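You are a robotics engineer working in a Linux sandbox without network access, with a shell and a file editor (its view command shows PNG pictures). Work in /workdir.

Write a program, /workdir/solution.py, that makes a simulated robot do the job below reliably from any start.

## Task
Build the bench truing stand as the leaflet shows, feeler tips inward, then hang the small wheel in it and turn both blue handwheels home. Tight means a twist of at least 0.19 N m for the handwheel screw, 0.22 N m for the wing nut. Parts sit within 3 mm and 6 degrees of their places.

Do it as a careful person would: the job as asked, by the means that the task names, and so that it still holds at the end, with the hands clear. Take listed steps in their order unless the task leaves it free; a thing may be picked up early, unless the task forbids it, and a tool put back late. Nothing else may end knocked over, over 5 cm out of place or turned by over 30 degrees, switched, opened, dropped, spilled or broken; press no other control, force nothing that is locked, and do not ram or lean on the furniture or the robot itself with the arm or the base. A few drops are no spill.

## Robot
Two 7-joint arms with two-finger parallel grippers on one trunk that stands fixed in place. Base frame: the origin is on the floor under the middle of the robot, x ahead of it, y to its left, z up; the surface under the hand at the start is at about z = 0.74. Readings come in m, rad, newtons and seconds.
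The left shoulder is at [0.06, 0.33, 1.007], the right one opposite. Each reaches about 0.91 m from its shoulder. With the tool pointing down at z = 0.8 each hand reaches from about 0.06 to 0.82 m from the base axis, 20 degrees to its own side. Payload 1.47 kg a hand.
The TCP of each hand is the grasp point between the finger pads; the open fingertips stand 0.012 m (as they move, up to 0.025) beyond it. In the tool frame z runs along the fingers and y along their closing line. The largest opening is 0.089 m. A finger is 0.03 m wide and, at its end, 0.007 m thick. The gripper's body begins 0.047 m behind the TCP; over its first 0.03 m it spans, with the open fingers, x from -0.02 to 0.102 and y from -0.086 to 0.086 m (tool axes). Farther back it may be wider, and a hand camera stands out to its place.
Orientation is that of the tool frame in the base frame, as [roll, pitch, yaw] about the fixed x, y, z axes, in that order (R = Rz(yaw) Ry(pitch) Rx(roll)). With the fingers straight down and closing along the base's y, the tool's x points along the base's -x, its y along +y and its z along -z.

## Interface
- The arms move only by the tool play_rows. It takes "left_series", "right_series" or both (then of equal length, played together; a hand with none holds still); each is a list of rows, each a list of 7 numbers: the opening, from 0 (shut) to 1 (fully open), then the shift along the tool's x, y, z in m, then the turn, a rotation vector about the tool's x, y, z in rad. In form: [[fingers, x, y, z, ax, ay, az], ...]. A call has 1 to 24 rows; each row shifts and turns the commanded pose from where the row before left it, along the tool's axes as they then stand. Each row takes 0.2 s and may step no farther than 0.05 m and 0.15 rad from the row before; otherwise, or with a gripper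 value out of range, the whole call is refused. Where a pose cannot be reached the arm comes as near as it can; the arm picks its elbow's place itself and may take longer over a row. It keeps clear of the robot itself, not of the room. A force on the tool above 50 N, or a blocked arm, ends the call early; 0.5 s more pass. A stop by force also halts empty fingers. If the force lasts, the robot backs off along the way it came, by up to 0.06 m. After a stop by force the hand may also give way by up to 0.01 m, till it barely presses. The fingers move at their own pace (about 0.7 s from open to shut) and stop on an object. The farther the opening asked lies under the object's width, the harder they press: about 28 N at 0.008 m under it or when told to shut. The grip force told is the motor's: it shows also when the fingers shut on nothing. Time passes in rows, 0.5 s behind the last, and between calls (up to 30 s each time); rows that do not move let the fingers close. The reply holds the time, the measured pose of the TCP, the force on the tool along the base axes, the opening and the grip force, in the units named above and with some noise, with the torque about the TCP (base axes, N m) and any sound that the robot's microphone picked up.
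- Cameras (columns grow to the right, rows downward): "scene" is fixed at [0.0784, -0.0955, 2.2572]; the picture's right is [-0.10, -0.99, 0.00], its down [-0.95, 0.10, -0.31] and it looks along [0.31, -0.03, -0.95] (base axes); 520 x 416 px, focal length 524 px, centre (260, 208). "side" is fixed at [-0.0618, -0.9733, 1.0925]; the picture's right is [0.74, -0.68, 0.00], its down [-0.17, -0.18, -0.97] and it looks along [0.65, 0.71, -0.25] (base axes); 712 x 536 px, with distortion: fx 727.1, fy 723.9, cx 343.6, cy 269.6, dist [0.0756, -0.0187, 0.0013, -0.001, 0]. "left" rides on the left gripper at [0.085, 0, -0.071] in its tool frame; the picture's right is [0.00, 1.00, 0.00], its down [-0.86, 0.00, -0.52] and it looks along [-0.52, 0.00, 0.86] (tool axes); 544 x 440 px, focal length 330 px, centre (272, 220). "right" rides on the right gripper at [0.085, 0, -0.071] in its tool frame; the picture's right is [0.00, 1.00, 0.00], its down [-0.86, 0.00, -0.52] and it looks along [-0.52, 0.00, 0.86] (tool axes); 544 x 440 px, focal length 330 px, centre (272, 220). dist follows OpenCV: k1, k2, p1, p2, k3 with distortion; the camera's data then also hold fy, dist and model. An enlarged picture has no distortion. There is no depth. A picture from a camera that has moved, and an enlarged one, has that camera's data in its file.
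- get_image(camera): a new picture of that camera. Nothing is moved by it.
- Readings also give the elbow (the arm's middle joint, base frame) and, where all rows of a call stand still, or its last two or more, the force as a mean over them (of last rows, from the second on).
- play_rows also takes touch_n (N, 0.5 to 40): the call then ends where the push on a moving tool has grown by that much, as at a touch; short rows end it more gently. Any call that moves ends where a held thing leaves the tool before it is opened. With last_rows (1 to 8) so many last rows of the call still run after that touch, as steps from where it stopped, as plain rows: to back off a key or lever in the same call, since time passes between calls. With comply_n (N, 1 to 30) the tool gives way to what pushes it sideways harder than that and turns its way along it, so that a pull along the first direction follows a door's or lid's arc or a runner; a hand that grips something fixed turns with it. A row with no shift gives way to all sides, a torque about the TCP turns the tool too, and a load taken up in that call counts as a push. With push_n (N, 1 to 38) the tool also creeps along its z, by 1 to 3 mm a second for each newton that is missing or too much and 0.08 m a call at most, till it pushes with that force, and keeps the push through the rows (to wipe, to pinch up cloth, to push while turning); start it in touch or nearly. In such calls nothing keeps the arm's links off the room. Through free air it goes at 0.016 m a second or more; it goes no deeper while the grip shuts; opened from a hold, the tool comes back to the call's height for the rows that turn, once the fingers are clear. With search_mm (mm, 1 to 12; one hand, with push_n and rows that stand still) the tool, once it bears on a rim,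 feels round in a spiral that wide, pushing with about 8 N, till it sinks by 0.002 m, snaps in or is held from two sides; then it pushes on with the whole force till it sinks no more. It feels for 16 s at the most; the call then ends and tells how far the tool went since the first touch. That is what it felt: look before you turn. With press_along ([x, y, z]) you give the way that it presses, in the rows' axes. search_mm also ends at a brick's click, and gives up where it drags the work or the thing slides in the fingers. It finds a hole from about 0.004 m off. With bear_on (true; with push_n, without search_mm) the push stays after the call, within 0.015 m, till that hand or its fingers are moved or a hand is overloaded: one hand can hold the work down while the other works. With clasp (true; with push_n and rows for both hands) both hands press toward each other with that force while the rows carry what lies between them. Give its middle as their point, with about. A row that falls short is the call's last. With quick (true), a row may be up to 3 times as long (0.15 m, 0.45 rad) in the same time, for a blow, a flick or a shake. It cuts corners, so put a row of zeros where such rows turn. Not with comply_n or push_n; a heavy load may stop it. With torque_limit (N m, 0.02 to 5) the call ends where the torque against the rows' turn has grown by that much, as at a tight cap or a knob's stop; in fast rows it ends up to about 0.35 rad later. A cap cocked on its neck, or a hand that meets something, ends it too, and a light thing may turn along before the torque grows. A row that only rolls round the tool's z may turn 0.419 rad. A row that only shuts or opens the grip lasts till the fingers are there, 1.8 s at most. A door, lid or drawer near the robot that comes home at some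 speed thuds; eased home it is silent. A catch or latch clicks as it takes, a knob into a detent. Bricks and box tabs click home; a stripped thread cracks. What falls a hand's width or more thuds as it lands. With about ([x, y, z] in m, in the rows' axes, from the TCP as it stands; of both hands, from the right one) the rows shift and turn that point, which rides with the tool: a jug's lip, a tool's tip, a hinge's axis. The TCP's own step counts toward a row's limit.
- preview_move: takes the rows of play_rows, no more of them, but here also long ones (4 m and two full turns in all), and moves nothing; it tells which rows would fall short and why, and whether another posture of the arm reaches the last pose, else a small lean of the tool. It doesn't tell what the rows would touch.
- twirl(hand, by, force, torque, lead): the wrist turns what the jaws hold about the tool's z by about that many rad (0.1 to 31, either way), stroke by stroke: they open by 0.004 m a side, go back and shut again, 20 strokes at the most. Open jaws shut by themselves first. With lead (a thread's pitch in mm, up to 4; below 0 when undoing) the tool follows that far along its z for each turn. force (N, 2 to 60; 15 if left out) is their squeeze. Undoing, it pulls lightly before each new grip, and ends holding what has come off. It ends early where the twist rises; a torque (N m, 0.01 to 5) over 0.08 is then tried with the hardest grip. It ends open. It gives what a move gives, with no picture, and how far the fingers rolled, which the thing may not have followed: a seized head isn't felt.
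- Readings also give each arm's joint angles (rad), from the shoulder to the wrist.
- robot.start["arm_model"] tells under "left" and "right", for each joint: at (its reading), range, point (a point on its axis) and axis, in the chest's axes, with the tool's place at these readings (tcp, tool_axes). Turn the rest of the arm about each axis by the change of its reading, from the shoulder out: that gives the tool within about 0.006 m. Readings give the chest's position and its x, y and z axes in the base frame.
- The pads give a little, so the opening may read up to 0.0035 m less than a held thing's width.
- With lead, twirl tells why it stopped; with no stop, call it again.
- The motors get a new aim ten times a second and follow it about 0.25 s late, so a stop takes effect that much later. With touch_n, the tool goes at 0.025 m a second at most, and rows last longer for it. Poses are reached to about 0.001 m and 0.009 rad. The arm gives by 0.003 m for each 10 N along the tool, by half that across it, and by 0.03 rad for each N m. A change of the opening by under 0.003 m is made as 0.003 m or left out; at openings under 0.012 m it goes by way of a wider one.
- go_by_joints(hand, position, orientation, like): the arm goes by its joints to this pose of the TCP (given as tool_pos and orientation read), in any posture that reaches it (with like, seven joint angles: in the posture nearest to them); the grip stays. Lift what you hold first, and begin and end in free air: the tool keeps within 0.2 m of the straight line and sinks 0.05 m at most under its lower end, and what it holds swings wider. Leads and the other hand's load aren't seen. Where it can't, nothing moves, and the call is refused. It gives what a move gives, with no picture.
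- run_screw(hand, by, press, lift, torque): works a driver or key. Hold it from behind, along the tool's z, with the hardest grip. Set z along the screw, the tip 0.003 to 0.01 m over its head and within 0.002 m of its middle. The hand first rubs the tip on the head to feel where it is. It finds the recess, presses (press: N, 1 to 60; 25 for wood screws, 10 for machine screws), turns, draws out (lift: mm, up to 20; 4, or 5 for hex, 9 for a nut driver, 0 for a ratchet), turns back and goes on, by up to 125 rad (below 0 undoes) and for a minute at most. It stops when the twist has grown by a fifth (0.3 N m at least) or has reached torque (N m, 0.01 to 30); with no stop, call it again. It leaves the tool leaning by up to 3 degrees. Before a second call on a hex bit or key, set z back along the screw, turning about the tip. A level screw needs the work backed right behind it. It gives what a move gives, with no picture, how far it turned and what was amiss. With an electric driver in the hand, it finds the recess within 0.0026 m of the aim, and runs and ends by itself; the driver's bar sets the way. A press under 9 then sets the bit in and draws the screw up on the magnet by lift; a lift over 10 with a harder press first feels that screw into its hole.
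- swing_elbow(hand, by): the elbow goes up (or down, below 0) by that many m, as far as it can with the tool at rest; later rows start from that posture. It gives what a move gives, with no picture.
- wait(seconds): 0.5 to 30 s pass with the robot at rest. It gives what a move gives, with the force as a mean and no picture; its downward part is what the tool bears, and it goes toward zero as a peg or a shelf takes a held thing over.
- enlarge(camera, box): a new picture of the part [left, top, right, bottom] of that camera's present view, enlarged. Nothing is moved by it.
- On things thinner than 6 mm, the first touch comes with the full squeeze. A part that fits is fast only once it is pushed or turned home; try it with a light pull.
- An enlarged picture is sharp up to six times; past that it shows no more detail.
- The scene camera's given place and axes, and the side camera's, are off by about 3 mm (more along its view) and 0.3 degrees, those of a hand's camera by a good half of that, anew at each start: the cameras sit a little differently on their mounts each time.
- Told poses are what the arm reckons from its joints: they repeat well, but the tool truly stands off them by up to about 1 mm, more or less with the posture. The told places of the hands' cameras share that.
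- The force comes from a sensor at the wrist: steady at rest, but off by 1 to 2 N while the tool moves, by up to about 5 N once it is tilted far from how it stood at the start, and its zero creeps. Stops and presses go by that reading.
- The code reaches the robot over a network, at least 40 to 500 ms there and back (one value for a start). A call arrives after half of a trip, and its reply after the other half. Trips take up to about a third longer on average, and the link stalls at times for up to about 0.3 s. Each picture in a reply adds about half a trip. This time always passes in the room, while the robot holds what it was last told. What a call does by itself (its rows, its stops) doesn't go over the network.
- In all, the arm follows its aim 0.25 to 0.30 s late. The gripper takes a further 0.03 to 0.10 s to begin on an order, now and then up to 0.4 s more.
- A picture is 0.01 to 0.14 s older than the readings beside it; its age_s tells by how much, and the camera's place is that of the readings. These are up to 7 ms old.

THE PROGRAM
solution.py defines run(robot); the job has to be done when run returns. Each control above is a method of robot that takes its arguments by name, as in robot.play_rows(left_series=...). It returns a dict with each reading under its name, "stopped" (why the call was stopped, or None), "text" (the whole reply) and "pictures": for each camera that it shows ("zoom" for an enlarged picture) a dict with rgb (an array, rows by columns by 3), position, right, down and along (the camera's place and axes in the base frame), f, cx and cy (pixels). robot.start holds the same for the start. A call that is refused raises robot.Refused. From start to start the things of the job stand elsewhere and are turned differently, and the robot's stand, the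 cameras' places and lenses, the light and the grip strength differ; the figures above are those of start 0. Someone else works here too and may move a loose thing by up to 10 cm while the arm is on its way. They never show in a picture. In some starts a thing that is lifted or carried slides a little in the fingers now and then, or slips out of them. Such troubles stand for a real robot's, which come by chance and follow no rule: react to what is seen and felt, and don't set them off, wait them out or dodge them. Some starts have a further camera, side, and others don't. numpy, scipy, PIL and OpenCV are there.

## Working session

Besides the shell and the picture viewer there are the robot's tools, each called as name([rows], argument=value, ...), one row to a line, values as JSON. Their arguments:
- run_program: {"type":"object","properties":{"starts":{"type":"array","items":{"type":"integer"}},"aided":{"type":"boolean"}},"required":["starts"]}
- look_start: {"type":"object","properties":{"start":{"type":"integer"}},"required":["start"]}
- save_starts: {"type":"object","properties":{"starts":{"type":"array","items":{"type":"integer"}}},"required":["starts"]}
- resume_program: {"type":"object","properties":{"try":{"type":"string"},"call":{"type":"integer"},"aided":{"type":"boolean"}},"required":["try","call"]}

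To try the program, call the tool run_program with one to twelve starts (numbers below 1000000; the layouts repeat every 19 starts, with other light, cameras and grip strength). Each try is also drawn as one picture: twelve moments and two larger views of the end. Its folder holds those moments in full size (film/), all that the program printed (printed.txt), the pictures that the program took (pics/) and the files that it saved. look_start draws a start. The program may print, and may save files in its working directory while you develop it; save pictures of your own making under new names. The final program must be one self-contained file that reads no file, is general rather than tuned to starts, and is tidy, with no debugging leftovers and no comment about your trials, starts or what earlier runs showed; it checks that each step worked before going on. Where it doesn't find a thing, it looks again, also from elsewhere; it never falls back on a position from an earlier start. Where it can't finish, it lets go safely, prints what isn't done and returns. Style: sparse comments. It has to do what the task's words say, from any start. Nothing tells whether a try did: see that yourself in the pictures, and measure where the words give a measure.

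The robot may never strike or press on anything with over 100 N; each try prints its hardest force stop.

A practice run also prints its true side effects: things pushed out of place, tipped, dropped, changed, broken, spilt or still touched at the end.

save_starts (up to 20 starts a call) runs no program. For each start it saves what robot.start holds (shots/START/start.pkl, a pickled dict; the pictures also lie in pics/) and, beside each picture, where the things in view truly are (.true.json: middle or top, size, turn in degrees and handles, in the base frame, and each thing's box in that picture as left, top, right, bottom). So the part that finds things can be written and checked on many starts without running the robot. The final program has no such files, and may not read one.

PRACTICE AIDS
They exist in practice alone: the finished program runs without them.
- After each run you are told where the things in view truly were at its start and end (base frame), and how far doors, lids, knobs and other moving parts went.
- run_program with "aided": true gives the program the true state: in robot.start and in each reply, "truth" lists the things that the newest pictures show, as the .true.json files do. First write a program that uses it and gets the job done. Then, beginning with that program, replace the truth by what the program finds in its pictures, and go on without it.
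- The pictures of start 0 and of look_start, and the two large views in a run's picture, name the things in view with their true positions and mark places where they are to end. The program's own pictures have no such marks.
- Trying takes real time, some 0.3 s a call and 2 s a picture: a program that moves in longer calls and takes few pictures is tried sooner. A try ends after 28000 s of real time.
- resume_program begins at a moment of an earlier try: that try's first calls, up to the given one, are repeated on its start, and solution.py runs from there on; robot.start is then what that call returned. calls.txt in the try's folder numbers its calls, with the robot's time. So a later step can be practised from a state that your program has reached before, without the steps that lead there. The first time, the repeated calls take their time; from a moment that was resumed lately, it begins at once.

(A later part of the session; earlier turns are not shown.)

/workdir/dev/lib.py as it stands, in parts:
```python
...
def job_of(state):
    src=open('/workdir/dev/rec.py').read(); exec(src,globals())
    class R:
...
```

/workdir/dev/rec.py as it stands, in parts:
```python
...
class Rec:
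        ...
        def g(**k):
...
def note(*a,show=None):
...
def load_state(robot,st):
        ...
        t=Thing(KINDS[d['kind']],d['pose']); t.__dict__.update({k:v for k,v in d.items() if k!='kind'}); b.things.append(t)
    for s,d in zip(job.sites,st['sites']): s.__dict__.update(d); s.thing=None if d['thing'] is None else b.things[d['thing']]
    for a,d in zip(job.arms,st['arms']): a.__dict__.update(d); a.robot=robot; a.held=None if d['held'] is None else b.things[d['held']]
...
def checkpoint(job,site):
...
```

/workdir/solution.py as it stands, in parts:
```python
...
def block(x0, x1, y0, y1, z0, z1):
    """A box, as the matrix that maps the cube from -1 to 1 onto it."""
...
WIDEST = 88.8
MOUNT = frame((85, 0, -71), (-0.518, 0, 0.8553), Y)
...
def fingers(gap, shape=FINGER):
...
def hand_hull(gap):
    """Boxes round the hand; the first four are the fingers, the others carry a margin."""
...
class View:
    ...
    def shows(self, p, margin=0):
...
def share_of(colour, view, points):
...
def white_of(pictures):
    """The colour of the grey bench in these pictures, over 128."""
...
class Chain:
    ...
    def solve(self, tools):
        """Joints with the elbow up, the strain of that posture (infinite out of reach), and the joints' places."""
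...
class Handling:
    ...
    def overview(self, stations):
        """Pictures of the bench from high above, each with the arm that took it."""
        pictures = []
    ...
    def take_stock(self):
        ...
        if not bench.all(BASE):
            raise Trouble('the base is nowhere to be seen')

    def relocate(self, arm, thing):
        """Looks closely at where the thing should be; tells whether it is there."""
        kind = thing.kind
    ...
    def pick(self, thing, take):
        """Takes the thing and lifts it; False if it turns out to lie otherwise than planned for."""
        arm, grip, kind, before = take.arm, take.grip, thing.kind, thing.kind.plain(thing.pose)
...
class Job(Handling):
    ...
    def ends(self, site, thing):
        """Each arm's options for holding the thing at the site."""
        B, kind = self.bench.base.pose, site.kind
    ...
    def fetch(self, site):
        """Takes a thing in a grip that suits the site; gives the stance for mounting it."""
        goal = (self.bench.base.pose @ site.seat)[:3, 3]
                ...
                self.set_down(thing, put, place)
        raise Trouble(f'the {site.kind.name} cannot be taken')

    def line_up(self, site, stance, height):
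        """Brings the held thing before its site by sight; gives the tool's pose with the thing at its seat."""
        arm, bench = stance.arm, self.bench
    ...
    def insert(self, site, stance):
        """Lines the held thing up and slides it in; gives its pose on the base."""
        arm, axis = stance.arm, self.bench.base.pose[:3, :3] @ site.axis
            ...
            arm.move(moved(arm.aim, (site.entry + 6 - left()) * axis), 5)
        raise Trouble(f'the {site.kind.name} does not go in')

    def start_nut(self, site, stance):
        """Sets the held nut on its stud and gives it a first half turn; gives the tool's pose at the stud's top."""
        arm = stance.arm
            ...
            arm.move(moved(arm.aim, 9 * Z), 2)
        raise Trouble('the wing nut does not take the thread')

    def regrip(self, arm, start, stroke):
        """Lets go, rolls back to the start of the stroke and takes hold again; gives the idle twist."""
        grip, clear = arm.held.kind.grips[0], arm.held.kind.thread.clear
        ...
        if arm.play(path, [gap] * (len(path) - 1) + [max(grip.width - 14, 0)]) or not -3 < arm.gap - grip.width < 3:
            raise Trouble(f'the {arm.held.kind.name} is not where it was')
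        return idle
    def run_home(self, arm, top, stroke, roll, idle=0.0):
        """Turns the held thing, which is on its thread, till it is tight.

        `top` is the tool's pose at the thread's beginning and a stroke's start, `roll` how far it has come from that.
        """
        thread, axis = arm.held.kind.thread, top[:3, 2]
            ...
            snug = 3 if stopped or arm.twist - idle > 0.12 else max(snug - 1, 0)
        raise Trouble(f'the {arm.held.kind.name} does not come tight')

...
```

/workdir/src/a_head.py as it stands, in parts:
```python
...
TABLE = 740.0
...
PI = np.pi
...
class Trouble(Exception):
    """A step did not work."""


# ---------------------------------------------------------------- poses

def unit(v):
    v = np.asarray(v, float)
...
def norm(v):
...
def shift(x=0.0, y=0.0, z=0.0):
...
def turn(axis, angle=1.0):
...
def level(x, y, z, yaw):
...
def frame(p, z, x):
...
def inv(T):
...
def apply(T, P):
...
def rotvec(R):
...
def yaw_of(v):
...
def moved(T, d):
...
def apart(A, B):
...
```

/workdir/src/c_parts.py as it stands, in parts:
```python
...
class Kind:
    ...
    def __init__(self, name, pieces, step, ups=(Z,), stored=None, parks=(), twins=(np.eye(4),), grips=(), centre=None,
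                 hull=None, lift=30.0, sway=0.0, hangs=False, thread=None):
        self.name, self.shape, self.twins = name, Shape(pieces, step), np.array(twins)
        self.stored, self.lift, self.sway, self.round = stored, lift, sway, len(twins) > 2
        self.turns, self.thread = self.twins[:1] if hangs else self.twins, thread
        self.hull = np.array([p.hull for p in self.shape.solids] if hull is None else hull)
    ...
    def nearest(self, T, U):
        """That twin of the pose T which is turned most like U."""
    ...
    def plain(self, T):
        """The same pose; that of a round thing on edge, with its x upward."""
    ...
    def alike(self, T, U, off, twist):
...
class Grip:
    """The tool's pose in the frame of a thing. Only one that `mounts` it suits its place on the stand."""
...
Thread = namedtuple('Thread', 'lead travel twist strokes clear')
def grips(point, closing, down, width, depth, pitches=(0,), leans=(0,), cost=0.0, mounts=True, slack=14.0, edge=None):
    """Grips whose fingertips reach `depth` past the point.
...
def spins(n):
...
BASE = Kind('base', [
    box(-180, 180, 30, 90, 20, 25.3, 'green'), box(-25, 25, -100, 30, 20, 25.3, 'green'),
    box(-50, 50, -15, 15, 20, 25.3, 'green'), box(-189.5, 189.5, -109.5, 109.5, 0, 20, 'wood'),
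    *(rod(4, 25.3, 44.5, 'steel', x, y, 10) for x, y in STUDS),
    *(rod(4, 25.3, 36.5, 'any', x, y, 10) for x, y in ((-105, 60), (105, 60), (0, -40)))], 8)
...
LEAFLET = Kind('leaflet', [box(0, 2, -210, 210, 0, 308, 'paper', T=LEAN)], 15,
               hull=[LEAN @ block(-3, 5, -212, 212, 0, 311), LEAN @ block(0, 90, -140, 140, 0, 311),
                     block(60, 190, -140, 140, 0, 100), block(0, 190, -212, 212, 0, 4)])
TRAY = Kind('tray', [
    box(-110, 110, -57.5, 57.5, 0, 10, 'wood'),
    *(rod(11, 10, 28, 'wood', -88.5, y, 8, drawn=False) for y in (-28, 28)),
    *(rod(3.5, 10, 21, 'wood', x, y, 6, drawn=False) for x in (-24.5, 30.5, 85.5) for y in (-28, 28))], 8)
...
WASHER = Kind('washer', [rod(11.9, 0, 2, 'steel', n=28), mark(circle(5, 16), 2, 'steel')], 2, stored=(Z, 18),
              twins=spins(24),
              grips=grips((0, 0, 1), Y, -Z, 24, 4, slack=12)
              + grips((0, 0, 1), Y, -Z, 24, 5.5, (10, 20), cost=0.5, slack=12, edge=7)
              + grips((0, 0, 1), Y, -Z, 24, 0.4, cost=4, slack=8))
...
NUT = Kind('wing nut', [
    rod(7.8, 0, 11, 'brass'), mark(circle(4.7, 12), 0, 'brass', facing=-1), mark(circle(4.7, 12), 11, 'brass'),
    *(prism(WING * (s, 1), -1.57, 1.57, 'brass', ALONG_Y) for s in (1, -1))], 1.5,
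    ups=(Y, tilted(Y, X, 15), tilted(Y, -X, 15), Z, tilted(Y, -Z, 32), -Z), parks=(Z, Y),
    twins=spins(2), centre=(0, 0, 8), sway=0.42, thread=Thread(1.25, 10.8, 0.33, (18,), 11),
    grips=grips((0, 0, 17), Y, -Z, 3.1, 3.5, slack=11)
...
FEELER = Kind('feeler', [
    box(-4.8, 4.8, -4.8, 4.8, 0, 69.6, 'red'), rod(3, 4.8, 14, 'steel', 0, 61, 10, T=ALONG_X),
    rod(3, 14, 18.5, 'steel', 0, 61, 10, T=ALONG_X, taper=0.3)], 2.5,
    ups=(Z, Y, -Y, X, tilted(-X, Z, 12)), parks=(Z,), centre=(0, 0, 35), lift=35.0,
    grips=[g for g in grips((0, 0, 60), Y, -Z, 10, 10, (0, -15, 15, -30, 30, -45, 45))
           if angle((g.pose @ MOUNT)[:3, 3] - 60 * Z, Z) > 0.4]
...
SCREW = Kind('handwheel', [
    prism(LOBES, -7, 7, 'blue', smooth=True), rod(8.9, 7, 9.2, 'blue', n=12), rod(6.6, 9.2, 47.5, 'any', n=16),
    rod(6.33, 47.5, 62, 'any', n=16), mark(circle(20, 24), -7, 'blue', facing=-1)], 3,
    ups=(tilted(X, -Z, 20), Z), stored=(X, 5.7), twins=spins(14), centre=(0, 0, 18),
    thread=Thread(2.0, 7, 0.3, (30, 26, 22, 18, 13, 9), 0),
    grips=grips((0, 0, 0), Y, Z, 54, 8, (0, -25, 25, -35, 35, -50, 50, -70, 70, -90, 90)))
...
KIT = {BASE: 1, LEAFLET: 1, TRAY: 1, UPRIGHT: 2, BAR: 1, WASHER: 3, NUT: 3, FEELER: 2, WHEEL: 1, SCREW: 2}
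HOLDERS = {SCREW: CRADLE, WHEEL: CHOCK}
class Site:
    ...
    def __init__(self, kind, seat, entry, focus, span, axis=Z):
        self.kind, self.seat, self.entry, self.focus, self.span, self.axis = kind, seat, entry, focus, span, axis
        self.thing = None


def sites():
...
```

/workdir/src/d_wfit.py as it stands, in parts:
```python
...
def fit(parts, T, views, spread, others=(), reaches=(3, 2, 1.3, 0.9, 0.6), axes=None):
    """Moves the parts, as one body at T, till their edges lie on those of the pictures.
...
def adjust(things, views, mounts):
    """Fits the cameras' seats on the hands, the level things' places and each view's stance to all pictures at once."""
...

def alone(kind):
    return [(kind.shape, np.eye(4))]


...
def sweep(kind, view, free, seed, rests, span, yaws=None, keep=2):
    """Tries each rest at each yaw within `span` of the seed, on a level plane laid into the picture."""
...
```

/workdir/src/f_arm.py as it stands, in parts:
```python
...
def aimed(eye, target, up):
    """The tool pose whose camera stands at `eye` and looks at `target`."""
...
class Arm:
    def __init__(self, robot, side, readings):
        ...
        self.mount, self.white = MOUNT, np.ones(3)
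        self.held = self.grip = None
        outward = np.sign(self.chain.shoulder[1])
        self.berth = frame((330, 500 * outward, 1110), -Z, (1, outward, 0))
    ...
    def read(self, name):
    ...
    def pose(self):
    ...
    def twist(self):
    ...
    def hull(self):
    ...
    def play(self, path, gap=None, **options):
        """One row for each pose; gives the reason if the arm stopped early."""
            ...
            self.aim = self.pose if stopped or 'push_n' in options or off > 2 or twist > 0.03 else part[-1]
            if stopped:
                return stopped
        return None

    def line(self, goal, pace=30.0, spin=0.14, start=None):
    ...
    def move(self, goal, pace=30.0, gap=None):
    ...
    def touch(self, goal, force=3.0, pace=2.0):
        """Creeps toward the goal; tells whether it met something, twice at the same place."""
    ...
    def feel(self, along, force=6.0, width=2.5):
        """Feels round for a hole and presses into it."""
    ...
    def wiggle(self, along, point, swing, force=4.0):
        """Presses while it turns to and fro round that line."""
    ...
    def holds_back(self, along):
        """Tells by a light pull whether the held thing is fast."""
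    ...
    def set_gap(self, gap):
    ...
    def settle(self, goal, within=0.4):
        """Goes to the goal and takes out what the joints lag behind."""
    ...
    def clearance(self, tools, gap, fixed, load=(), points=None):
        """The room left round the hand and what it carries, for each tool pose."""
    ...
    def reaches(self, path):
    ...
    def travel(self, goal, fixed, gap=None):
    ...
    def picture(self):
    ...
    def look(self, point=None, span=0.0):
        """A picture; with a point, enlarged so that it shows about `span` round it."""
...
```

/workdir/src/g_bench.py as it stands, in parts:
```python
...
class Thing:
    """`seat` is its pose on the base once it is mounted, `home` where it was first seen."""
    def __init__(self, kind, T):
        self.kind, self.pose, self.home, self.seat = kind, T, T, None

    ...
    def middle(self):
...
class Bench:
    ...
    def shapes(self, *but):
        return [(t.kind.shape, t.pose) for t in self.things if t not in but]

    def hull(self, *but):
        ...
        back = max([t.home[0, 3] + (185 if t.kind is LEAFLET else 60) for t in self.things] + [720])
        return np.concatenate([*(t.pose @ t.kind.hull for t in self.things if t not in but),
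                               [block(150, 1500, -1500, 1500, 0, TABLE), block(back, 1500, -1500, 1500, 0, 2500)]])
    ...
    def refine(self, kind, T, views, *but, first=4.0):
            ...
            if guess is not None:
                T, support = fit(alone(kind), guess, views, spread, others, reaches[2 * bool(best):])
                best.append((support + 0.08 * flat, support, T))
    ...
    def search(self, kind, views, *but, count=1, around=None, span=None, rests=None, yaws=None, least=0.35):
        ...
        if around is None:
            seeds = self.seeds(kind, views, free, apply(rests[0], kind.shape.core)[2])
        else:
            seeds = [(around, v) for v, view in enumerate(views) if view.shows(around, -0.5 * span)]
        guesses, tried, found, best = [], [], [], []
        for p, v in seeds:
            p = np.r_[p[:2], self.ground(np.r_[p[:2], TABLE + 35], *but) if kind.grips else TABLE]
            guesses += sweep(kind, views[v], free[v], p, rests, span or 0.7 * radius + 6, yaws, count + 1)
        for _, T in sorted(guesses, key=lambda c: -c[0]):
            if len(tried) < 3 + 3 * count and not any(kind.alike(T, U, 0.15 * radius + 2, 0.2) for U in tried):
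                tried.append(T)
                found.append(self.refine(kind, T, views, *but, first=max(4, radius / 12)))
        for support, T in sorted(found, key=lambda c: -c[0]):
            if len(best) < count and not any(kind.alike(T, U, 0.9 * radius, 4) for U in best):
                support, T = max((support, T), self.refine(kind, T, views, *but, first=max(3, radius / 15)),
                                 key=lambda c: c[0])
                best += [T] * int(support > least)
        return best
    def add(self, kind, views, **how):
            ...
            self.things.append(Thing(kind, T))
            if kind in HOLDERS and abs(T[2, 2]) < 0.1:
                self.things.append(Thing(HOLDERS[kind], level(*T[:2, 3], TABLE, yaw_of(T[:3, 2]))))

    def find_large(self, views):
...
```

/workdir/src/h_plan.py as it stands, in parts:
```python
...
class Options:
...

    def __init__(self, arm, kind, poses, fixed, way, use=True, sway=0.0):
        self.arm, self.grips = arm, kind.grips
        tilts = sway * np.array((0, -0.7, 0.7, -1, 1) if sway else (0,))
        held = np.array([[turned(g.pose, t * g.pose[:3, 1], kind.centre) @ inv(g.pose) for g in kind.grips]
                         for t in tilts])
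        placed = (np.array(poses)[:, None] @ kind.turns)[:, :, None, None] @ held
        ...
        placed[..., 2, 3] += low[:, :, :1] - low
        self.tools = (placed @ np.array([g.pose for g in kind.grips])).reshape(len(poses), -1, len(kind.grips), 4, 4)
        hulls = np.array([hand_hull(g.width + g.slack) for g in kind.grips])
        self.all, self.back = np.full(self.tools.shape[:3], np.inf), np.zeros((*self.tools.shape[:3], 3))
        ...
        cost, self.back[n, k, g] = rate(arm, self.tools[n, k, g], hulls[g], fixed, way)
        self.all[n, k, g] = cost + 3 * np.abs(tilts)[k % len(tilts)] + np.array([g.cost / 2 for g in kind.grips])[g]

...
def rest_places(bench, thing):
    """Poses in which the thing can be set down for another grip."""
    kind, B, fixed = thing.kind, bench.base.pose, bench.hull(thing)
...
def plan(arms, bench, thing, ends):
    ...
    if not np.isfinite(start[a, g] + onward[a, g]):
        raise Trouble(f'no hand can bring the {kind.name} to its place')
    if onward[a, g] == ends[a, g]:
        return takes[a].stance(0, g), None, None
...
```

```bash
cd /workdir; python3 - <<'EOF'
def sub(p,*pairs):
    s=open(p).read()
    for a,b in pairs:
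        assert s.count(a)==1,(p,a,s.count(a))
        s=s.replace(a,b)
    open(p,'w').write(s)
open('/workdir/dev/ed.py','w').write('''def sub(p,*pairs):
    p='/workdir/src/'+p if '/' not in p else p
    s=open(p).read()
    for a,b in pairs:
        assert s.count(a)==1,(p,a,s.count(a))
        s=s.replace(a,b)
    open(p,'w').write(s)
''')
sub('src/a_head.py',('''    """A step did not work."""
''','''    """A step did not work."""


class Slipped(Trouble):
    """A held thing has left the fingers."""
'''))
sub('src/c_parts.py',
("hull=None, lift=30.0, sway=0.0, hangs=False, thread=None):","hull=None, lift=30.0, sway=0.0, hangs=False, thread=None, phases=(np.eye(4),)):"),
("self.turns, self.thread = self.twins[:1] if hangs else self.twins, thread","self.turns, self.thread, self.phases = self.twins[:1] if hangs else self.twins, thread, phases"),
("thread=Thread(2.0, 7, 0.3, (30, 26, 22, 18, 13, 9), 0),","thread=Thread(1.75, 5.2, 0.3, (30, 26, 22, 18, 13, 9), 0), phases=spins(49)[:7],"),
("        self.thing = None\n","        self.thing, self.done = None, False\n"))
sub('src/d_wfit.py',
('''def alone(kind):
    return [(kind.shape, np.eye(4))]
''','''def fit_kind(kind, guesses, views, spread, others, reaches, axes=None):
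    """The best fit from any of the guesses; the first of them is preferred."""
    fits = [fit([(kind.shape, np.eye(4))], T, views, spread, others, reaches, axes) for T in guesses]
    return max(fits, key=lambda c: c[1] + 0.1 * (c is fits[0]))


def in_phase(kind, T, views, others):
    """The pose T, turned so that the lobes of a round thing lie as in the pictures."""
    if len(kind.phases) == 1:
        return T
    return max((fit_kind(kind, [T @ spin], views, (3, 3, 3, 0.03, 0.03, 0.03), others, (3, 2, 1.2)) + (T @ spin,)
                for spin in kind.phases), key=lambda c: c[1])[2]
'''))
sub('src/f_arm.py',
("        self.held = self.grip = None\n","        self.held, self.grip, self.width = None, np.eye(4), 0.0\n"),
('''            if stopped:
                return stopped
        return None
''','''            self.check_hold()
            if stopped:
                return stopped
        return None

    def take(self, thing):
        self.held, self.grip, self.width = thing, inv(self.pose) @ thing.pose, self.gap

    def check_hold(self):
        thing = self.held
        if thing and self.opening < self.width - 1 and self.gap < 0.65 * self.opening + 0.35 * self.width:
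            self.held = None
            if thing.seat is None:
                thing.pose, thing.known = self.pose @ self.grip, False
            raise Slipped(f'the {thing.kind.name} has left the fingers')
'''))
sub('src/g_bench.py',
("self.kind, self.pose, self.home, self.seat = kind, T, T, None","self.kind, self.pose, self.home, self.seat, self.known = kind, T, T, None, True"),
("return [(t.kind.shape, t.pose) for t in self.things if t not in but]","return [(t.kind.shape, t.pose) for t in self.things if t.known and t not in but]"),
("[*(t.pose @ t.kind.hull for t in self.things if t not in but),","[*(t.pose @ t.kind.hull for t in self.things if t.known and t not in but),"),
("T, support = fit(alone(kind), guess, views, spread, others, reaches[2 * bool(best):])","T, support = fit_kind(kind, [guess], views, spread, others, reaches[2 * bool(best):])"),
('''            seeds = self.seeds(kind, views, free, apply(rests[0], kind.shape.core)[2])
        else:
            seeds = [(around, v) for v, view in enumerate(views) if view.shows(around, -0.5 * span)]
        guesses, tried, found, best = [], [], [], []
        for p, v in seeds:
            p = np.r_[p[:2], self.ground(np.r_[p[:2], TABLE + 35], *but) if kind.grips else TABLE]
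            guesses += sweep(kind, views[v], free[v], p, rests, span or 0.7 * radius + 6, yaws, count + 1)
''','''            seeds = self.seeds(kind, views, free, apply(rests[0], kind.shape.core)[2])
        else:
            seeds = [(around, v) for v, view in enumerate(views) if view.shows(around, -0.5 * span)]
        guesses, tried, found, best = [], [], [], []
        span = span or 0.7 * radius + 6

        def floor(p):
            return self.ground(np.r_[p[:2], TABLE + 35], *but) if kind.grips else TABLE

        for p, v in seeds:
            near = p + span * np.array(list(itertools.product(np.linspace(-1, 1, 7), np.linspace(-1, 1, 7), [0])))
            levels = {round(floor(q)) for q in near}
            for z in levels:
                swept = sweep(kind, views[v], free[v], np.r_[p[:2], z], rests, span, yaws, count + 1)
                guesses += [(score, T) for score, T in swept if abs(floor(apply(T, kind.centre)) - z) < 7]
'''),
('''            if kind in HOLDERS and abs(T[2, 2]) < 0.1:
                self.things.append(Thing(HOLDERS[kind], level(*T[:2, 3], TABLE, yaw_of(T[:3, 2]))))
''','''            self.place(self.things[-1], T)

    def place(self, thing, T):
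        """Notes where a thing has been found, and so where that is which lies on it or under it."""
        kind, before = thing.kind, thing.pose
        if kind is BASE:
            self.move_stand(T)
        if kind is TRAY:
            for other in self.loose(WASHER) + self.loose(FEELER):
                if np.all(np.abs(apply(inv(before), other.home[:3, 3])[:2]) < (110, 57)):
                    other.pose = T @ inv(before) @ other.pose if apart(other.pose, other.home)[0] < 5 else other.pose
                    other.home = T @ inv(before) @ other.home
        if kind in HOLDERS and abs(T[2, 2]) < 0.1 and abs(T[2, 3] - TABLE - kind.rests[0][2, 3]) < 3:
            self.things = [t for t in self.things
                           if t.kind is not HOLDERS[kind] or norm((t.pose - thing.home)[:2, 3]) > 20]
            self.things.append(Thing(HOLDERS[kind], level(*T[:2, 3], TABLE, yaw_of(T[:3, 2]))))
            thing.home = T
        thing.pose, thing.known = T, True
'''))
sub('src/h_plan.py',
('''    def __init__(self, arm, kind, poses, fixed, way, use=True, sway=0.0):
        self.arm, self.grips = arm, kind.grips
''','''    def __init__(self, arm, kind, poses, fixed, way, use=True, sway=0.0, grips=None):
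        self.arm, self.grips = arm, grips or kind.grips
'''),
("@ inv(g.pose) for g in kind.grips]\n","@ inv(g.pose) for g in self.grips]\n"),
("(placed @ np.array([g.pose for g in kind.grips])).reshape(len(poses), -1, len(kind.grips), 4, 4)","(placed @ np.array([g.pose for g in self.grips])).reshape(len(poses), -1, len(self.grips), 4, 4)"),
("hulls = np.array([hand_hull(g.width + g.slack) for g in kind.grips])","hulls = np.array([hand_hull(g.width + g.slack) for g in self.grips])"),
("np.array([g.cost / 2 for g in kind.grips])[g]","np.array([g.cost / 2 for g in self.grips])[g]"))
EOF
cat > src/i_job.py <<'EOF'
# ---------------------------------------------------------------- looking round

UNSEEN = np.array([block(150, 1200, -1200, 1200, 0, 970), block(560, 1200, -1200, 1200, 0, 1020),
                   block(720, 1200, -1200, 1200, 0, 2000)])
ROUNDS = [[((400, -500), (400, -480)), ((470, 30), (490, 0)), ((520, 270), (580, 290)), ((410, 420), (410, 390)),
           ((540, -200), (600, -240)), ((420, -270), (400, -290)), ((560, -450), (620, -460))],
          [((480, -580), (520, -480)), ((450, -100), (480, -260)), ((560, -320), (700, -330)),
           ((450, 160), (480, 330)), ((520, 520), (580, 440))]]


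class Scouting:
    """Moves the arms about the bench and finds things with their cameras."""

    def __init__(self, robot):
        readings = dict(robot.start)
        self.arms = [Arm(robot, side, readings) for side in ('left', 'right')]
        self.bench = Bench()

    def other(self, arm):
        return self.arms[arm is self.arms[0]]

    def obstacles(self, arm):
        return np.concatenate([self.bench.hull(*(a.held for a in self.arms)), self.other(arm).hull])

    def park(self, arm):
        if not arm.parked:
            arm.travel(arm.berth, self.obstacles(arm))
            arm.parked = True

    def go(self, arm, goal, gap=None):
        self.park(self.other(arm))
        arm.parked = False
        arm.travel(goal, self.obstacles(arm), gap)

    def overview(self, stations):
        """Pictures of the bench from high above, each with the arm that took it."""
        pictures = []
        for eye, target in stations:
            arm, eye = self.arms[eye[1] < 0], np.r_[eye, 1200.0]
            arm = self.other(arm) if arm.held else arm
            goal = aimed(eye, (*target, TABLE), eye - arm.chain.shoulder)
            try:
                if self.bench.all(BASE):
                    self.go(arm, goal, WIDEST)
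                else:
                    arm.travel(goal, np.concatenate([UNSEEN, self.other(arm).hull]), WIDEST)
            except Trouble:
                continue
            pictures.append((arm, arm.picture()))
        return pictures

    def seat_cameras(self, views):
        mounts = adjust(self.bench.things, views, {arm.side: MOUNT for arm in self.arms})
        for arm in self.arms:
            arm.mount = mounts[arm.side]

    def take_stock(self):
        bench, pictures = self.bench, [(arm, arm.lens) for arm in self.arms]
        for stations in ROUNDS:
            pictures += self.overview(stations)
            for arm in self.arms:
                arm.white, arm.mount = white_of([p for a, p in pictures if a is arm]), MOUNT
            views = [arm.view(p) for arm, p in pictures]
            self.seat_cameras(views)
            bench.find_large(views)
            views = [arm.view(p) for arm, p in pictures]
            self.seat_cameras(views)
            bench.find_rest(views)
            missing = [kind.name for kind, count in KIT.items() if len(bench.all(kind)) < count]
            note('stock', missing, [(t.kind.name[:3], *t.middle.round().astype(int).tolist()) for t in bench.things])
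            if not missing:
                return
        if not bench.all(BASE):
            raise Trouble('the base is nowhere to be seen')

    def spy(self, point, radius):
        """Views of the surroundings of a point, from one side after another."""
        point = np.r_[point[:2], TABLE + 10]
        for aside in (-50, 0), (10, 110), (10, -110), (-170, 0):
            for rise, arm in itertools.product((0, 90, 180), sorted(self.arms, key=lambda a: norm(a.chain.shoulder - point))):
                eye = point + (*aside, min(270 + 1.6 * radius, 450) + rise)
                goal = aimed(eye, point, eye - arm.chain.shoulder)[None]
                if not arm.held and np.isfinite(arm.chain.solve(goal)[1][0]) and arm.clearance(goal, WIDEST, self.bench.hull())[0] > 25:
                    try:
                        self.go(arm, goal[0], WIDEST)
                    except Trouble:
                        continue
                    yield arm.look(point, 125 + radius)
                    break

    def relocate(self, arm, thing):
        """Looks closely at where the thing should be; tells whether it is there."""
        kind, bench = thing.kind, self.bench
        view = arm.look(thing.middle, kind.shape.radius + 12)
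        support, T = bench.refine(kind, in_phase(kind, thing.pose, [view], bench.shapes(thing)), [view], thing)
        note('relocate', kind.name, support, (kind.nearest(T, thing.pose) - thing.pose)[:3, 3], np.degrees(apart(kind.nearest(T, thing.pose), thing.pose)[1]),
             show=(view, [(kind.shape, T)]))
        if support < 0.4:
            found = bench.search(kind, [view], thing, around=thing.middle, span=kind.shape.radius, least=0.3)
            if not found:
                return False
            support, T = bench.refine(kind, in_phase(kind, found[0], [view], bench.shapes(thing)), [view], thing)
            note('searched', support, (T - thing.pose)[:3, 3], show=(view, [(kind.shape, T)]))
            if support < 0.4:
                return False
            if kind is FEELER and T[2, 2] > 0.9:
                T = min((T @ spin for spin in spins(4)), key=lambda U: apart(U, thing.pose)[1])
        thing.pose = T if kind.round else kind.nearest(T, thing.pose)
        return True

    def review(self, stations):
        """Looks over the bench again, and searches for whatever is no longer where it was."""
        bench, views = self.bench, [arm.view(p) for arm, p in self.overview(stations)]
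        for thing in [t for t in bench.things if t.seat is None and t.kind in KIT and t.kind is not LEAFLET]:
            kind = thing.kind
            if thing in [arm.held for arm in self.arms] or thing.known and kind.shape.radius < 38:
                continue
            support = bench.refine(kind, thing.pose, views, thing)[0] if thing.known else 0.0
            if support < 0.35:
                found = bench.search(kind, views, thing, least=max(support + 0.1, 0.55 if kind is WASHER else 0.35))
                note('review', kind.name, support, [apply(T, kind.shape.middle).round() for T in found])
                if found:
                    bench.place(thing, found[0])

    def seek(self, thing):
        """Finds a thing that is not where it was thought to be."""
        kind, bench, last, views = thing.kind, self.bench, thing.middle, []
        thing.known = False
        for view in self.spy(last, kind.shape.radius):
            views.append(view)
            found = (kind is not WASHER and bench.search(kind, views, thing, least=0.42)
                     or bench.search(kind, views[-1:], thing, around=last, span=130, least=0.55 if kind is WASHER else 0.42))
            note('seek', kind.name, last.round(), [(apply(T, kind.shape.middle).round(), T[2, :3]) for T in found], show=(view, [(kind.shape, T) for T in found]))
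            if found:
                return bench.place(thing, found[0])
        for stations in ROUNDS:
            self.review(stations)
            if thing.known:
                return None
        raise Trouble(f'the {kind.name} is nowhere to be seen')


# ---------------------------------------------------------------- handling

class Handling(Scouting):
    """Takes things and sets them down."""

    def pick(self, thing, take):
        """Takes the thing and lifts it; False if it turns out to lie otherwise than planned for."""
        arm, grip, kind, before = take.arm, take.grip, thing.kind, thing.kind.plain(thing.pose)
        self.go(arm, take.hover, grip.width + grip.slack)
        thing.known = self.relocate(arm, thing)
        after = kind.nearest(thing.pose, before)
        tool, fixed = after @ inv(before) @ take.tool, self.bench.hull(thing)
        if not thing.known or not kind.alike(after, before, 8, 0.2) or arm.clearance(tool[None], arm.opening, fixed)[0] < 0:
            return False
        arm.move(moved(tool, (grip.depth + 6) * take.back), 15)
        arm.settle(arm.aim, 0.6)
        if arm.touch(tool, 4) and apart(arm.pose, tool)[0] > 2:
            note('blocked', (arm.pose - tool)[:3, 3])
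            arm.move(take.hover, 15)
            return False
        arm.settle(tool)
        arm.set_gap(max(grip.width - 10, 0))
        note('gripped', kind.name, arm.gap, (arm.pose - tool)[:3, 3], arm.force)
        held = -min(4, 0.7 * grip.width) < arm.gap - grip.width < 2.5
        if held and kind is FEELER and not self.see_tip(arm, thing):
            thing.pose, held = thing.pose @ turn(Z, PI), False
        if not held:
            arm.set_gap(grip.width + grip.slack)
            arm.move(take.hover, 15)
            return False
        arm.take(thing)
        arm.grip[1, 3] = inv(grip.pose)[1, 3]
        arm.move(moved(arm.aim, kind.lift * Z), 10)
        return True

    def see_tip(self, arm, thing):
        """Tells by its red face whether the gripped feeler's tip points as thought."""
        view = arm.look(apply(thing.pose, 50 * Z), 30)
        side = np.sign(apply(inv(thing.pose), view.eye)[0])
        red = share_of('red', view, apply(thing.pose, [(side * 4.8, y, 61) for y in (-1, 0, 1)]))
        note('tip', side, red, show=(view, [(FEELER.shape, thing.pose)]))
        return (red > 0.5) != (side > 0)

    def see_held(self, arm, view):
        """Sees how the held thing sits in the fingers; it may have slid or swung."""
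        thing, others, kind = arm.held, self.bench.shapes(arm.held), arm.held.kind
        T = in_phase(kind, view.tool @ arm.grip, [view], others)
        slips = [np.eye(4), *(shift(x, 0, z) for x, z in ((0, 5), (0, 10), (5, 0), (-5, 0))), *(turn(Y, a) for a in (-0.3, -0.15, 0.15, 0.3))]
        T, support = fit_kind(kind, [view.tool @ slip @ inv(view.tool) @ T for slip in slips], [view],
                              (1.5, 0.5, 1.0, 0.015, 0.04, 0.015), others, (3, 2, 1.2, 0.8, 0.5, 0.4), view.tool)
        change = inv(view.tool) @ kind.nearest(T, view.tool @ arm.grip) @ inv(arm.grip)
        note('held', support, change[:3, 3], np.degrees(rotvec(change)))
        arm.grip, thing.pose = change @ arm.grip, T

    def see_stand(self, view, point):
        """Fits the base and what is mounted on it to a close view; gives how well they fit."""
        bench = self.bench
        parts = [(BASE.shape, np.eye(4))] + [(t.kind.shape, t.seat) for t in bench.things if t.seat is not None]
        B = level(*bench.base.pose[:2, 3], TABLE, yaw_of(bench.base.pose[:3, 0]))
        others = bench.shapes(bench.base, *(t for t in bench.things if t.seat is not None))
        T, support = fit(parts, B, [view], (2, 2, 0.7, 0.001, 0.001, 0.004), others, (3, 2, 1.2, 0.8, 0.5, 0.4),
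                         pose(point))
        note('stand', support, apply(T @ inv(B), point) - point, np.degrees(rotvec(T @ inv(B)))[2])
        bench.move_stand(T)
        return support

    def release(self, stance):
        arm, thing = stance.arm, stance.arm.held
        thing.pose, arm.held = arm.pose @ arm.grip, None
        arm.set_gap(stance.grip.width + stance.grip.slack)
        arm.move(moved(arm.aim, HOVER * stance.back), 12)

    def set_down(self, thing, put, place):
        arm, kind = put.arm, thing.kind
        self.go(arm, moved(put.tool, kind.lift * Z))
        view = arm.look(apply(arm.pose @ arm.grip, kind.shape.middle), kind.shape.radius + 25)
        self.see_held(arm, view)
        wanted = put.tool @ inv(put.grip.pose)
        T = put.tool @ arm.grip
        drop = apply(wanted, kind.shape.corners)[:, 2].min() - apply(T, kind.shape.corners)[:, 2].min()
        tool = moved(put.tool, np.r_[(apply(wanted, kind.centre) - apply(T, kind.centre))[:2], drop])
        arm.move(moved(tool, 5 * Z), 12)
        met = arm.touch(moved(tool, -1.0 * Z), 2.5, 1.2)
        note('set down', met, (arm.pose - tool)[:3, 3], arm.force, show=(view, [(kind.shape, thing.pose)]))
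        self.release(put)
        thing.pose = place
        thing.known = self.relocate(arm, thing)

    def put_aside(self, arm):
        """Sets the held thing down wherever its present seat in the fingers allows."""
        thing, kind = arm.held, arm.held.kind
        grip, places = Grip(inv(arm.grip), arm.width, 0, 0, False, 10), [thing.home, *rest_places(self.bench, thing)]
        puts = Options(arm, kind, places, self.bench.hull(thing), kind.lift * Z, sway=kind.sway, grips=[grip])
        n = puts.cost[:, 0].argmin()
        if not np.isfinite(puts.cost[n, 0]):
            raise Trouble(f'there is no place to set the {kind.name} down')
        self.set_down(thing, puts.stance(n, 0), places[n])


# ---------------------------------------------------------------- the job

class Job(Handling):
    def __init__(self, robot):
        super().__init__(robot)
        self.sites = sites()

    def ends(self, site, thing):
        """Each arm's options for holding the thing at the site."""
        B, kind = self.bench.base.pose, site.kind
        if kind is NUT:
            return [Spin(arm, kind, B @ site.seat, self.bench.hull(thing)) for arm in self.arms]
        way, use = (site.entry + 10) * B[:3, :3] @ site.axis, [g.mounts for g in kind.grips]
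        ends = [Options(arm, kind, [B @ site.seat], self.bench.hull(thing), way, use) for arm in self.arms]
        for options in ends:
            sight = apply(B @ site.seat, site.focus) - (options.tools @ MOUNT)[..., :3, 3]
            options.all += 3 * (1 - np.abs(sight @ unit(way)) / np.linalg.norm(sight, axis=-1)) * site.axis[2]
        return ends

    def choose(self, site):
        """The thing to fetch for a site, the options for mounting it, and the next carry."""
        kind, bench, goal = site.kind, self.bench, (self.bench.base.pose @ site.seat)[:3, 3]
        if not bench.loose(kind):
            bench.things.append(Thing(kind, pose(goal)))
            bench.things[-1].known = False
        for thing in bench.loose(kind):
            if not thing.known:
                self.seek(thing)
        for thing in sorted(bench.loose(kind), key=lambda t: norm(t.middle - goal) - 500 * (apart(t.pose, t.home)[0] > 15)):
            ends = self.ends(site, thing)
            carry = plan(self.arms, bench, thing, np.array([o.cost[0] for o in ends]))
            if carry:
                return thing, ends, carry
        raise Trouble(f'no hand can bring the {kind.name} to its place')

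    def fetch(self, site):
        """Takes a thing in a grip that suits the site; gives the stance for mounting it."""
        for _ in range(8):
            thing, ends, (take, put, place) = self.choose(site)
            note('plan', thing.kind.name, take.arm.side, thing.kind.grips.index(take.grip), put is None)
            if self.pick(thing, take):
                if put is None:
                    return ends[self.arms.index(take.arm)].stance(0, thing.kind.grips.index(take.grip))
                self.set_down(thing, put, place)
        raise Trouble(f'the {site.kind.name} cannot be taken')

    def line_up(self, site, stance, height):
        """Brings the held thing before its site by sight; gives the tool's pose with the thing at its seat."""
        arm, bench = stance.arm, self.bench
        seat = inv(bench.base.pose) @ site.kind.nearest(stance.tool @ inv(stance.grip.pose), stance.tool @ arm.grip)
        axis = bench.base.pose[:3, :3] @ site.axis
        tool = bench.base.pose @ seat @ inv(arm.grip)
        for _ in range(4):
            self.go(arm, moved(tool, (height + 6.5) * axis))
            point = apply(arm.pose @ arm.grip, site.focus)
            view = arm.look(point, site.span)
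            self.see_held(arm, view)
            self.see_stand(view, point)
            before, tool = tool, bench.base.pose @ seat @ inv(arm.grip)
            note('aim', (tool - before)[:3, 3], show=(view, bench.shapes()))
            if arm.clearance(tool[None], arm.gap + 4, bench.hull(arm.held))[0] < -1:
                break
            if np.all(np.less(apart(before, tool), (5, 0.06))):
                arm.move(moved(tool, height * axis), 10)
                arm.settle(moved(tool, height * axis), 0.3)
                return tool
        raise Trouble(f'the {site.kind.name} sits badly in the fingers')

    def insert(self, site, stance):
        """Lines the held thing up and slides it in; gives its pose on the base."""
        arm, axis = stance.arm, self.bench.base.pose[:3, :3] @ site.axis

        def left():
            return np.dot((arm.pose - tool)[:3, 3], axis)

        for _ in range(4):
            tool = self.line_up(site, stance, site.entry + 2.5)
            arm.touch(moved(tool, -1.5 * axis), 3, 1.5)
            note('in', left(), (arm.pose - tool)[:3, 3], arm.force)
            if left() > site.entry - 2:
                arm.feel(-axis, 5, 4)
                note('felt', left(), (arm.pose - tool)[:3, 3], arm.force)
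            if 1.5 < left() < site.entry - 2:
                arm.wiggle(-axis, (tool @ arm.grip)[:3, 3], 0.04)
                arm.touch(moved(arm.aim, -(left() + 1.5) * axis), 3, 1.5)
                note('wiggled', left(), (arm.pose - tool)[:3, 3], arm.force)
            if left() < 1.5:
                return inv(self.bench.base.pose) @ tool @ arm.grip
            arm.move(moved(arm.aim, (site.entry + 6 - left()) * axis), 5)
        raise Trouble(f'the {site.kind.name} does not go in')

    def start_nut(self, site, stance):
        """Sets the held nut on its stud and gives it a first half turn; gives the tool's pose at the stud's top."""
        arm = stance.arm
        for attempt in range(5):
            tool = self.line_up(site, stance, 2.5)
            arm.touch(moved(tool, -4 * Z), 2.5, 1.0)
            if attempt and (tool - arm.pose)[2, 3] < 1.2:
                arm.feel(-Z, 4)
            arm.roll(PI, 0.2, push_n=4, torque_limit=0.15)
            note('started', (arm.pose - tool)[:3, 3], arm.force, arm.twist)
            if (tool - arm.pose)[2, 3] > 1.2 and arm.twist < 0.1 and arm.holds_back(Z):
                return tool
            arm.roll(-(rotvec(inv(tool) @ arm.aim)[2] + 1) % (2 * PI) - 2 * PI + 1)
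            arm.move(moved(arm.aim, 9 * Z), 2)
        raise Trouble('the wing nut does not take the thread')

    def regrip(self, arm, start, stroke):
        """Lets go, rolls back to the start of the stroke and takes hold again; gives the idle twist."""
        grip, clear = arm.held.kind.grips[0], arm.held.kind.thread.clear
        gap, high = grip.width + grip.slack, start @ shift(z=-clear)
        arm.play([arm.aim, *([arm.aim @ shift(z=-clear / 2), arm.aim @ shift(z=-clear)] if clear else [])], gap)
        arm.aim, idle = arm.pose, arm.twist
        path = [high @ turn(Z, a) for a in np.linspace(stroke, 0, int(stroke / 0.41) + 2)]
        path += [high, start @ shift(z=-clear / 2), start, start, start] if clear else [start, start]
        if arm.play(path, [gap] * (len(path) - 1) + [max(grip.width - 14, 0)]) or not -3 < arm.gap - grip.width < 3:
            raise Trouble(f'the {arm.held.kind.name} is not where it was')
        return idle

    def run_home(self, arm, top, stroke, roll, idle=0.0):
        """Turns the held thing, which is on its thread, till it is tight.

        `top` is the tool's pose at the thread's beginning and a stroke's start, `roll` how far it has come from that.
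        """
        thread, axis = arm.held.kind.thread, top[:3, 2]
        start, taken, snug = pose(arm.pose[:3, 3], top[:3, :3]), arm.pose, 0
        for _ in range(90):
            if roll > stroke - 0.04:
                chord = (arm.pose - taken)[:3, 3]
                off = (taken - start)[:3, 3] + (chord + np.cross(axis, chord) / np.tan(stroke / 2)) / 2
                start = moved(start, np.clip(off - axis * (off @ axis), -1, 1))
                roll, idle, taken = 0.0, self.regrip(arm, start, stroke), arm.pose
            left = thread.travel - (start - top)[:3, 3] @ axis
            if snug:
                came, stopped = arm.roll(0.05, 0.03)
            else:
                near = left < 1.5 + thread.lead * stroke / (2 * PI)
                came, stopped = arm.roll(stroke - roll, 0.15 if near else 0.4, thread.lead, torque_limit=0.13)
            roll, start = roll + came, moved(start, thread.lead * came / (2 * PI) * axis)
            note('stroke', roll, left, (inv(start) @ arm.pose)[:3, 3], arm.force @ start[:3, :3], '%.3f' % (arm.twist - idle), arm.gap, bool(stopped))
            if arm.twist - idle > thread.twist:
                if left > 3.5:
                    break
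                return
            snug = 3 if stopped or arm.twist - idle > 0.12 else max(snug - 1, 0)
        raise Trouble(f'the {arm.held.kind.name} does not come tight')

    def see_mounted(self, arm, site, guesses=()):
        """Sees whether the thing is at its site; gives its pose as seen."""
        bench, thing, kind = self.bench, site.thing, site.kind
        thing.pose = bench.base.pose @ thing.seat
        point = apply(thing.pose, site.focus) + 10 * Z
        view = arm.look(point, site.span)
        self.see_stand(view, point)
        others = bench.shapes(thing)
        T = in_phase(kind, thing.pose, [view], others)
        T, support = fit_kind(kind, [T, *(T @ guess for guess in guesses)], [view], (3, 3, 3, 0.03, 0.03, 0.1), others, (3, 2, 1.3, 0.9, 0.6))
        note('mounted', support, (T - thing.pose)[:3, 3], np.degrees(apart(kind.nearest(T, thing.pose), thing.pose)[1]), show=(view, others + [(kind.shape, T)]))
        return T

    def tighten(self, site):
        """Takes hold of a thing that is on its thread or in its bore, and turns it home."""
        thing, kind, bench, grip = site.thing, site.kind, self.bench, site.kind.grips[0]
        spin = min((Spin(arm, kind, bench.base.pose @ site.seat, bench.hull(thing)) for arm in self.arms),
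                   key=lambda s: s.least)
        arm, stance = spin.arm, spin.stance()
        note('spin', arm.side, spin.least, spin.stroke)
        self.go(arm, stance.hover, grip.width + grip.slack)
        T = self.see_mounted(arm, site, [turn(Z, a) @ shift(z=z) for a in np.arange(12) * PI / 12 for z in (-4, 0, 4)] * (kind is NUT))
        top = frame((bench.base.pose @ site.seat @ grip.pose)[:3, 3], stance.tool[:3, 2], stance.tool[:3, 0])
        sunk, roll = (T @ grip.pose - top)[:3, 3] @ top[:3, 2], rotvec(inv(top) @ T @ grip.pose)[2] % PI * (kind is NUT)
        tool = top @ turn(Z, roll) @ shift(z=sunk)
        arm.move(tool @ shift(z=-14), 12)
        arm.settle(arm.aim)
        arm.touch(tool, 4)
        arm.settle(tool)
        idle = arm.twist
        arm.set_gap(max(grip.width - 14, 0))
        note('gripped', arm.gap, sunk, roll, (inv(tool) @ arm.pose)[:3, 3], arm.force @ top[:3, :3], arm.twist - idle, arm.joints)
        if not -3 < arm.gap - grip.width < 3:
            raise Trouble(f'the {kind.name} is not at its place')
        arm.take(thing)
        if sunk < 2:
            roll += arm.roll(min(spin.stroke - roll, PI), 0.2, push_n=4, torque_limit=0.15)[0]
            note('started', roll, (inv(top) @ arm.pose)[:3, 3], arm.force @ top[:3, :3], arm.twist - idle, arm.joints)
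        self.run_home(arm, top, spin.stroke, roll, idle)
        self.finish(site, stance, moved(thing.seat, np.dot((site.seat - thing.seat)[:3, 3], site.axis) * site.axis - kind.thread.travel * site.axis))

    def finish(self, site, stance, seat):
        arm, thing = stance.arm, stance.arm.held
        self.release(stance)
        site.thing, thing.seat = thing, seat
        self.see_mounted(arm, site)

    def mount(self, site):
        stance = self.fetch(site)
        arm, thing = stance.arm, stance.arm.held
        if site.kind is NUT:
            top = self.start_nut(site, stance)
            site.thing, thing.seat = thing, moved(site.seat, -5 * Z)
            self.run_home(arm, top, PI, PI)
            seat = level(*site.seat[:2, 3], site.seat[2, 3] - NUT.thread.travel,
                         yaw_of((inv(self.bench.base.pose) @ arm.pose @ arm.grip)[:3, 0]))
        else:
            seat = self.insert(site, stance) @ shift(0, 0, -5 * (site.kind is WASHER))
        self.finish(site, stance, seat)
        if site.kind is SCREW:
            self.tighten(site)

    def recover(self):
        """Empties the hands after a step has gone wrong."""
        for arm in self.arms:
            arm.aim = arm.pose
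            if arm.held and arm.held.seat is None:
                self.put_aside(arm)
            elif arm.held or arm.gap < 10:
                arm.held = None
                arm.set_gap(arm.gap + 11)

    def work(self):
        if not self.bench.things:
            self.take_stock()
        for site in self.sites:
            if not site.done:
                checkpoint(self, site)
            for attempt in range(5):
                try:
                    if not site.done:
                        self.recover()
                        self.mount(site) if site.thing is None else self.tighten(site)
                        site.done = True
                except Trouble as trouble:
                    note('TROUBLE', trouble)
                    checkpoint(self, 'trouble')
            if not site.done:
                raise Trouble('gave up')
        for arm in self.arms:
            self.park(arm)
EOF
python3 - <<'EOF'
exec(open('/workdir/dev/ed.py').read())
sub('h_plan.py',("        raise Trouble(f'no hand can bring the {kind.name} to its place')\n","        return None\n"))
sub('/workdir/dev/rec.py',("s.__dict__.update(d); s.thing=None if d['thing'] is None else b.things[d['thing']]","s.__dict__.update(d); s.thing=None if d['thing'] is None else b.things[d['thing']]; s.done=d.get('done',s.thing is not None)"))
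EOF
echo '{"state":"023_start11/state_13_652.pkl"}' > dev/conf.json; python3 build.py dev/rec.py; python3 -m pyflakes solution.py 2>/dev/null | head; python3 -c "import ast;ast.parse(open('solution.py').read())"
```

```text
(no output)
```

resume_program(try="023_start11", call=652)

```text
start 11: the program ran to its end; ended at 1356 s after 70 calls; force stops 0; side effects: none; picture: runs/024_start11/film.png
truly, at the start (base frame, m): stand base middle [0.449, 0.017, 0.762], turned -92.0 degrees; stand upright middle [0.549, -0.217, 0.823], turned -4.0 degrees; stand upright middle [0.5, 0.27, 0.823], turned 21.0 degrees; stud washer middle [0.586, -0.332, 0.759], turned -86.0 degrees; stud washer middle [0.531, -0.336, 0.759], turned -86.0 degrees; stud washer middle [0.476, -0.339, 0.759], turned -86.0 degrees; gauge bar middle [0.318, -0.402, 0.751], turned -1.0 degrees; rim feeler middle [0.416, -0.399, 0.785], turned 4.0 degrees; rim feeler middle [0.412, -0.343, 0.785], turned 4.0 degrees; small spoked wheel middle [0.555, 0.456, 0.858], turned -148.0 degrees; wing nut middle [0.528, -0.471, 0.748], turned -157.0 degrees; wing nut middle [0.443, -0.225, 0.748], turned 179.0 degrees; wing nut middle [0.651, -0.252, 0.748], turned -116.0 degrees; handwheel screw middle [0.307, -0.238, 0.773], turned -169.0 degrees; handwheel screw middle [0.327, 0.291, 0.773], turned 14.0 degrees; wing nut board middle [0.503, -0.365, 0.754], turned -86.0 degrees
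truly, at the end (base frame, m): stand base middle [0.45, 0.017, 0.762], turned -92.0 degrees; stand upright middle [0.506, -0.094, 0.849], turned 90.0 degrees; stand upright middle [0.514, 0.124, 0.849], turned -100.0 degrees; stud washer middle [0.37, 0.02, 0.773], turned -43.0 degrees; stud washer middle [0.515, 0.164, 0.773], turned -63.0 degrees; stud washer middle [0.504, -0.135, 0.773], turned -31.0 degrees; gauge bar middle [0.408, 0.019, 0.777], turned -93.0 degrees; rim feeler middle [0.449, -0.025, 0.807], turned 87.0 degrees; rim feeler middle [0.451, 0.045, 0.807], turned 88.0 degrees; small spoked wheel middle [0.51, 0.014, 0.916], turned 178.0 degrees; wing nut middle [0.37, 0.02, 0.785], turned -163.0 degrees; wing nut middle [0.516, 0.165, 0.785], turned 78.0 degrees; wing nut middle [0.504, -0.135, 0.785], turned -146.0 degrees; handwheel screw middle [0.506, -0.073, 0.916], turned -2.0 degrees; handwheel screw middle [0.513, 0.103, 0.916], turned -2.0 degrees; screw cradle middle [0.328, 0.298, 0.758], turned 95.0 degrees
```

```bash
cd /workdir; ./lg 024 170; ./mm 4 0.6 '024*/ov_*'
```

```text
[652 0s] resumed 1235.60 1235.60
[652 0s] === site 13
[652 0s] plan handwheel left 19 True
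[657 1245s] relocate handwheel 0.69 [0.46 1.03 0.09] 3.84
[666 1256s] gripped handwheel 53.70 [0.4  0.32 0.02] [ 0.6 -0.3 -0.2]
[668 1259s] elbow [ 0.87  0.81  0.43  1.38 -0.36  1.03 -0.14]
[672 1263s] held 0.57 [-0.91  0.25 -0.23] [-0.   -0.09 -0.02]
[672 1263s] stand 0.44 [ 0.29  1.43 -0.59] 0.11
[672 1263s] aim [ 0.54  0.59 -0.5 ]
[678 1273s] in -0.61 [-0.32  0.63 -0.51] [-1.6 -1.7 -2.2]
[681 1276s] stand 0.44 [ 0.01  0.55 -0.54] 0.03
[681 1276s] mounted 0.59 [ 0.1   0.56 -0.79] 0.16
[681 1276s] spin right 0.98 3.84
[682 1278s] elbow [ 0.47  0.58  0.45  1.26 -0.25  1.35 -0.7 ]
[689 1290s] stand 0.41 [ 1.63 -2.32 -0.78] 0.05
[689 1290s] mounted 0.68 [-0.36  0.88 -0.48] 0.91
[698 1301s] gripped 54.70 0.87 0.00 [ 0.44  0.21 -1.31] [ 0.2   1.18 -0.86] 0.00 [ 0.15  0.46 -0.27  2.21  1.58  1.69 -1.96]
[699 1305s] started 3.14 [-2.52  0.42  0.7 ] [-2.43 -1.96 -3.62] 0.04 [ 0.09  0.45 -0.2   2.21  1.56  1.67  1.18]
[700 1306s] stroke 3.84 4.50 [ 0.22 -0.98  0.08] [-3.78 -3.89 -5.21] 0.041 54.70 False
[703 1315s] stroke 3.85 4.31 [ 0.77 -0.35  1.93] [-3.21 -2.43 -2.05] 0.040 53.70 False
[706 1323s] stroke 3.85 3.25 [ 0.19  0.21 -0.59] [-1.14 -0.74 -0.05] 0.004 54.70 False
[710 1334s] stroke 3.85 2.17 [-0.67 -0.63  0.31] [-1.29 -0.61  2.55] 0.050 54.40 False
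[713 1344s]   reply play_rows stopped in row 24 (right hand): the torque grew by the amount asked  
[713 1344s] stroke 3.20 1.10 [0.71 0.31 0.17] [-0.78 -1.55 -0.27] -0.216 54.70 True
[714 1346s] stroke 3.23 0.21 [0.71 0.31 0.16] [-1.65 -1.35 -0.28] 0.245 54.70 False
[715 1347s] stroke 3.26 0.20 [0.71 0.31 0.15] [-1.34 -0.82 -0.16] 0.270 54.70 False
[716 1348s] stroke 3.29 0.19 [0.71 0.31 0.14] [-1.53 -1.05 -0.27] 0.310 54.70 False
[719 1351s] stand 0.42 [ 0.85  1.41 -0.54] -0.12
[719 1351s] mounted 0.68 [-0.28 -0.34 -1.04] 0.46
['ov_0657_relocate.png', 'ov_0672_aim.png', 'ov_0681_mounted.png', 'ov_0689_mounted.png', 'ov_0719_mounted.png']
```

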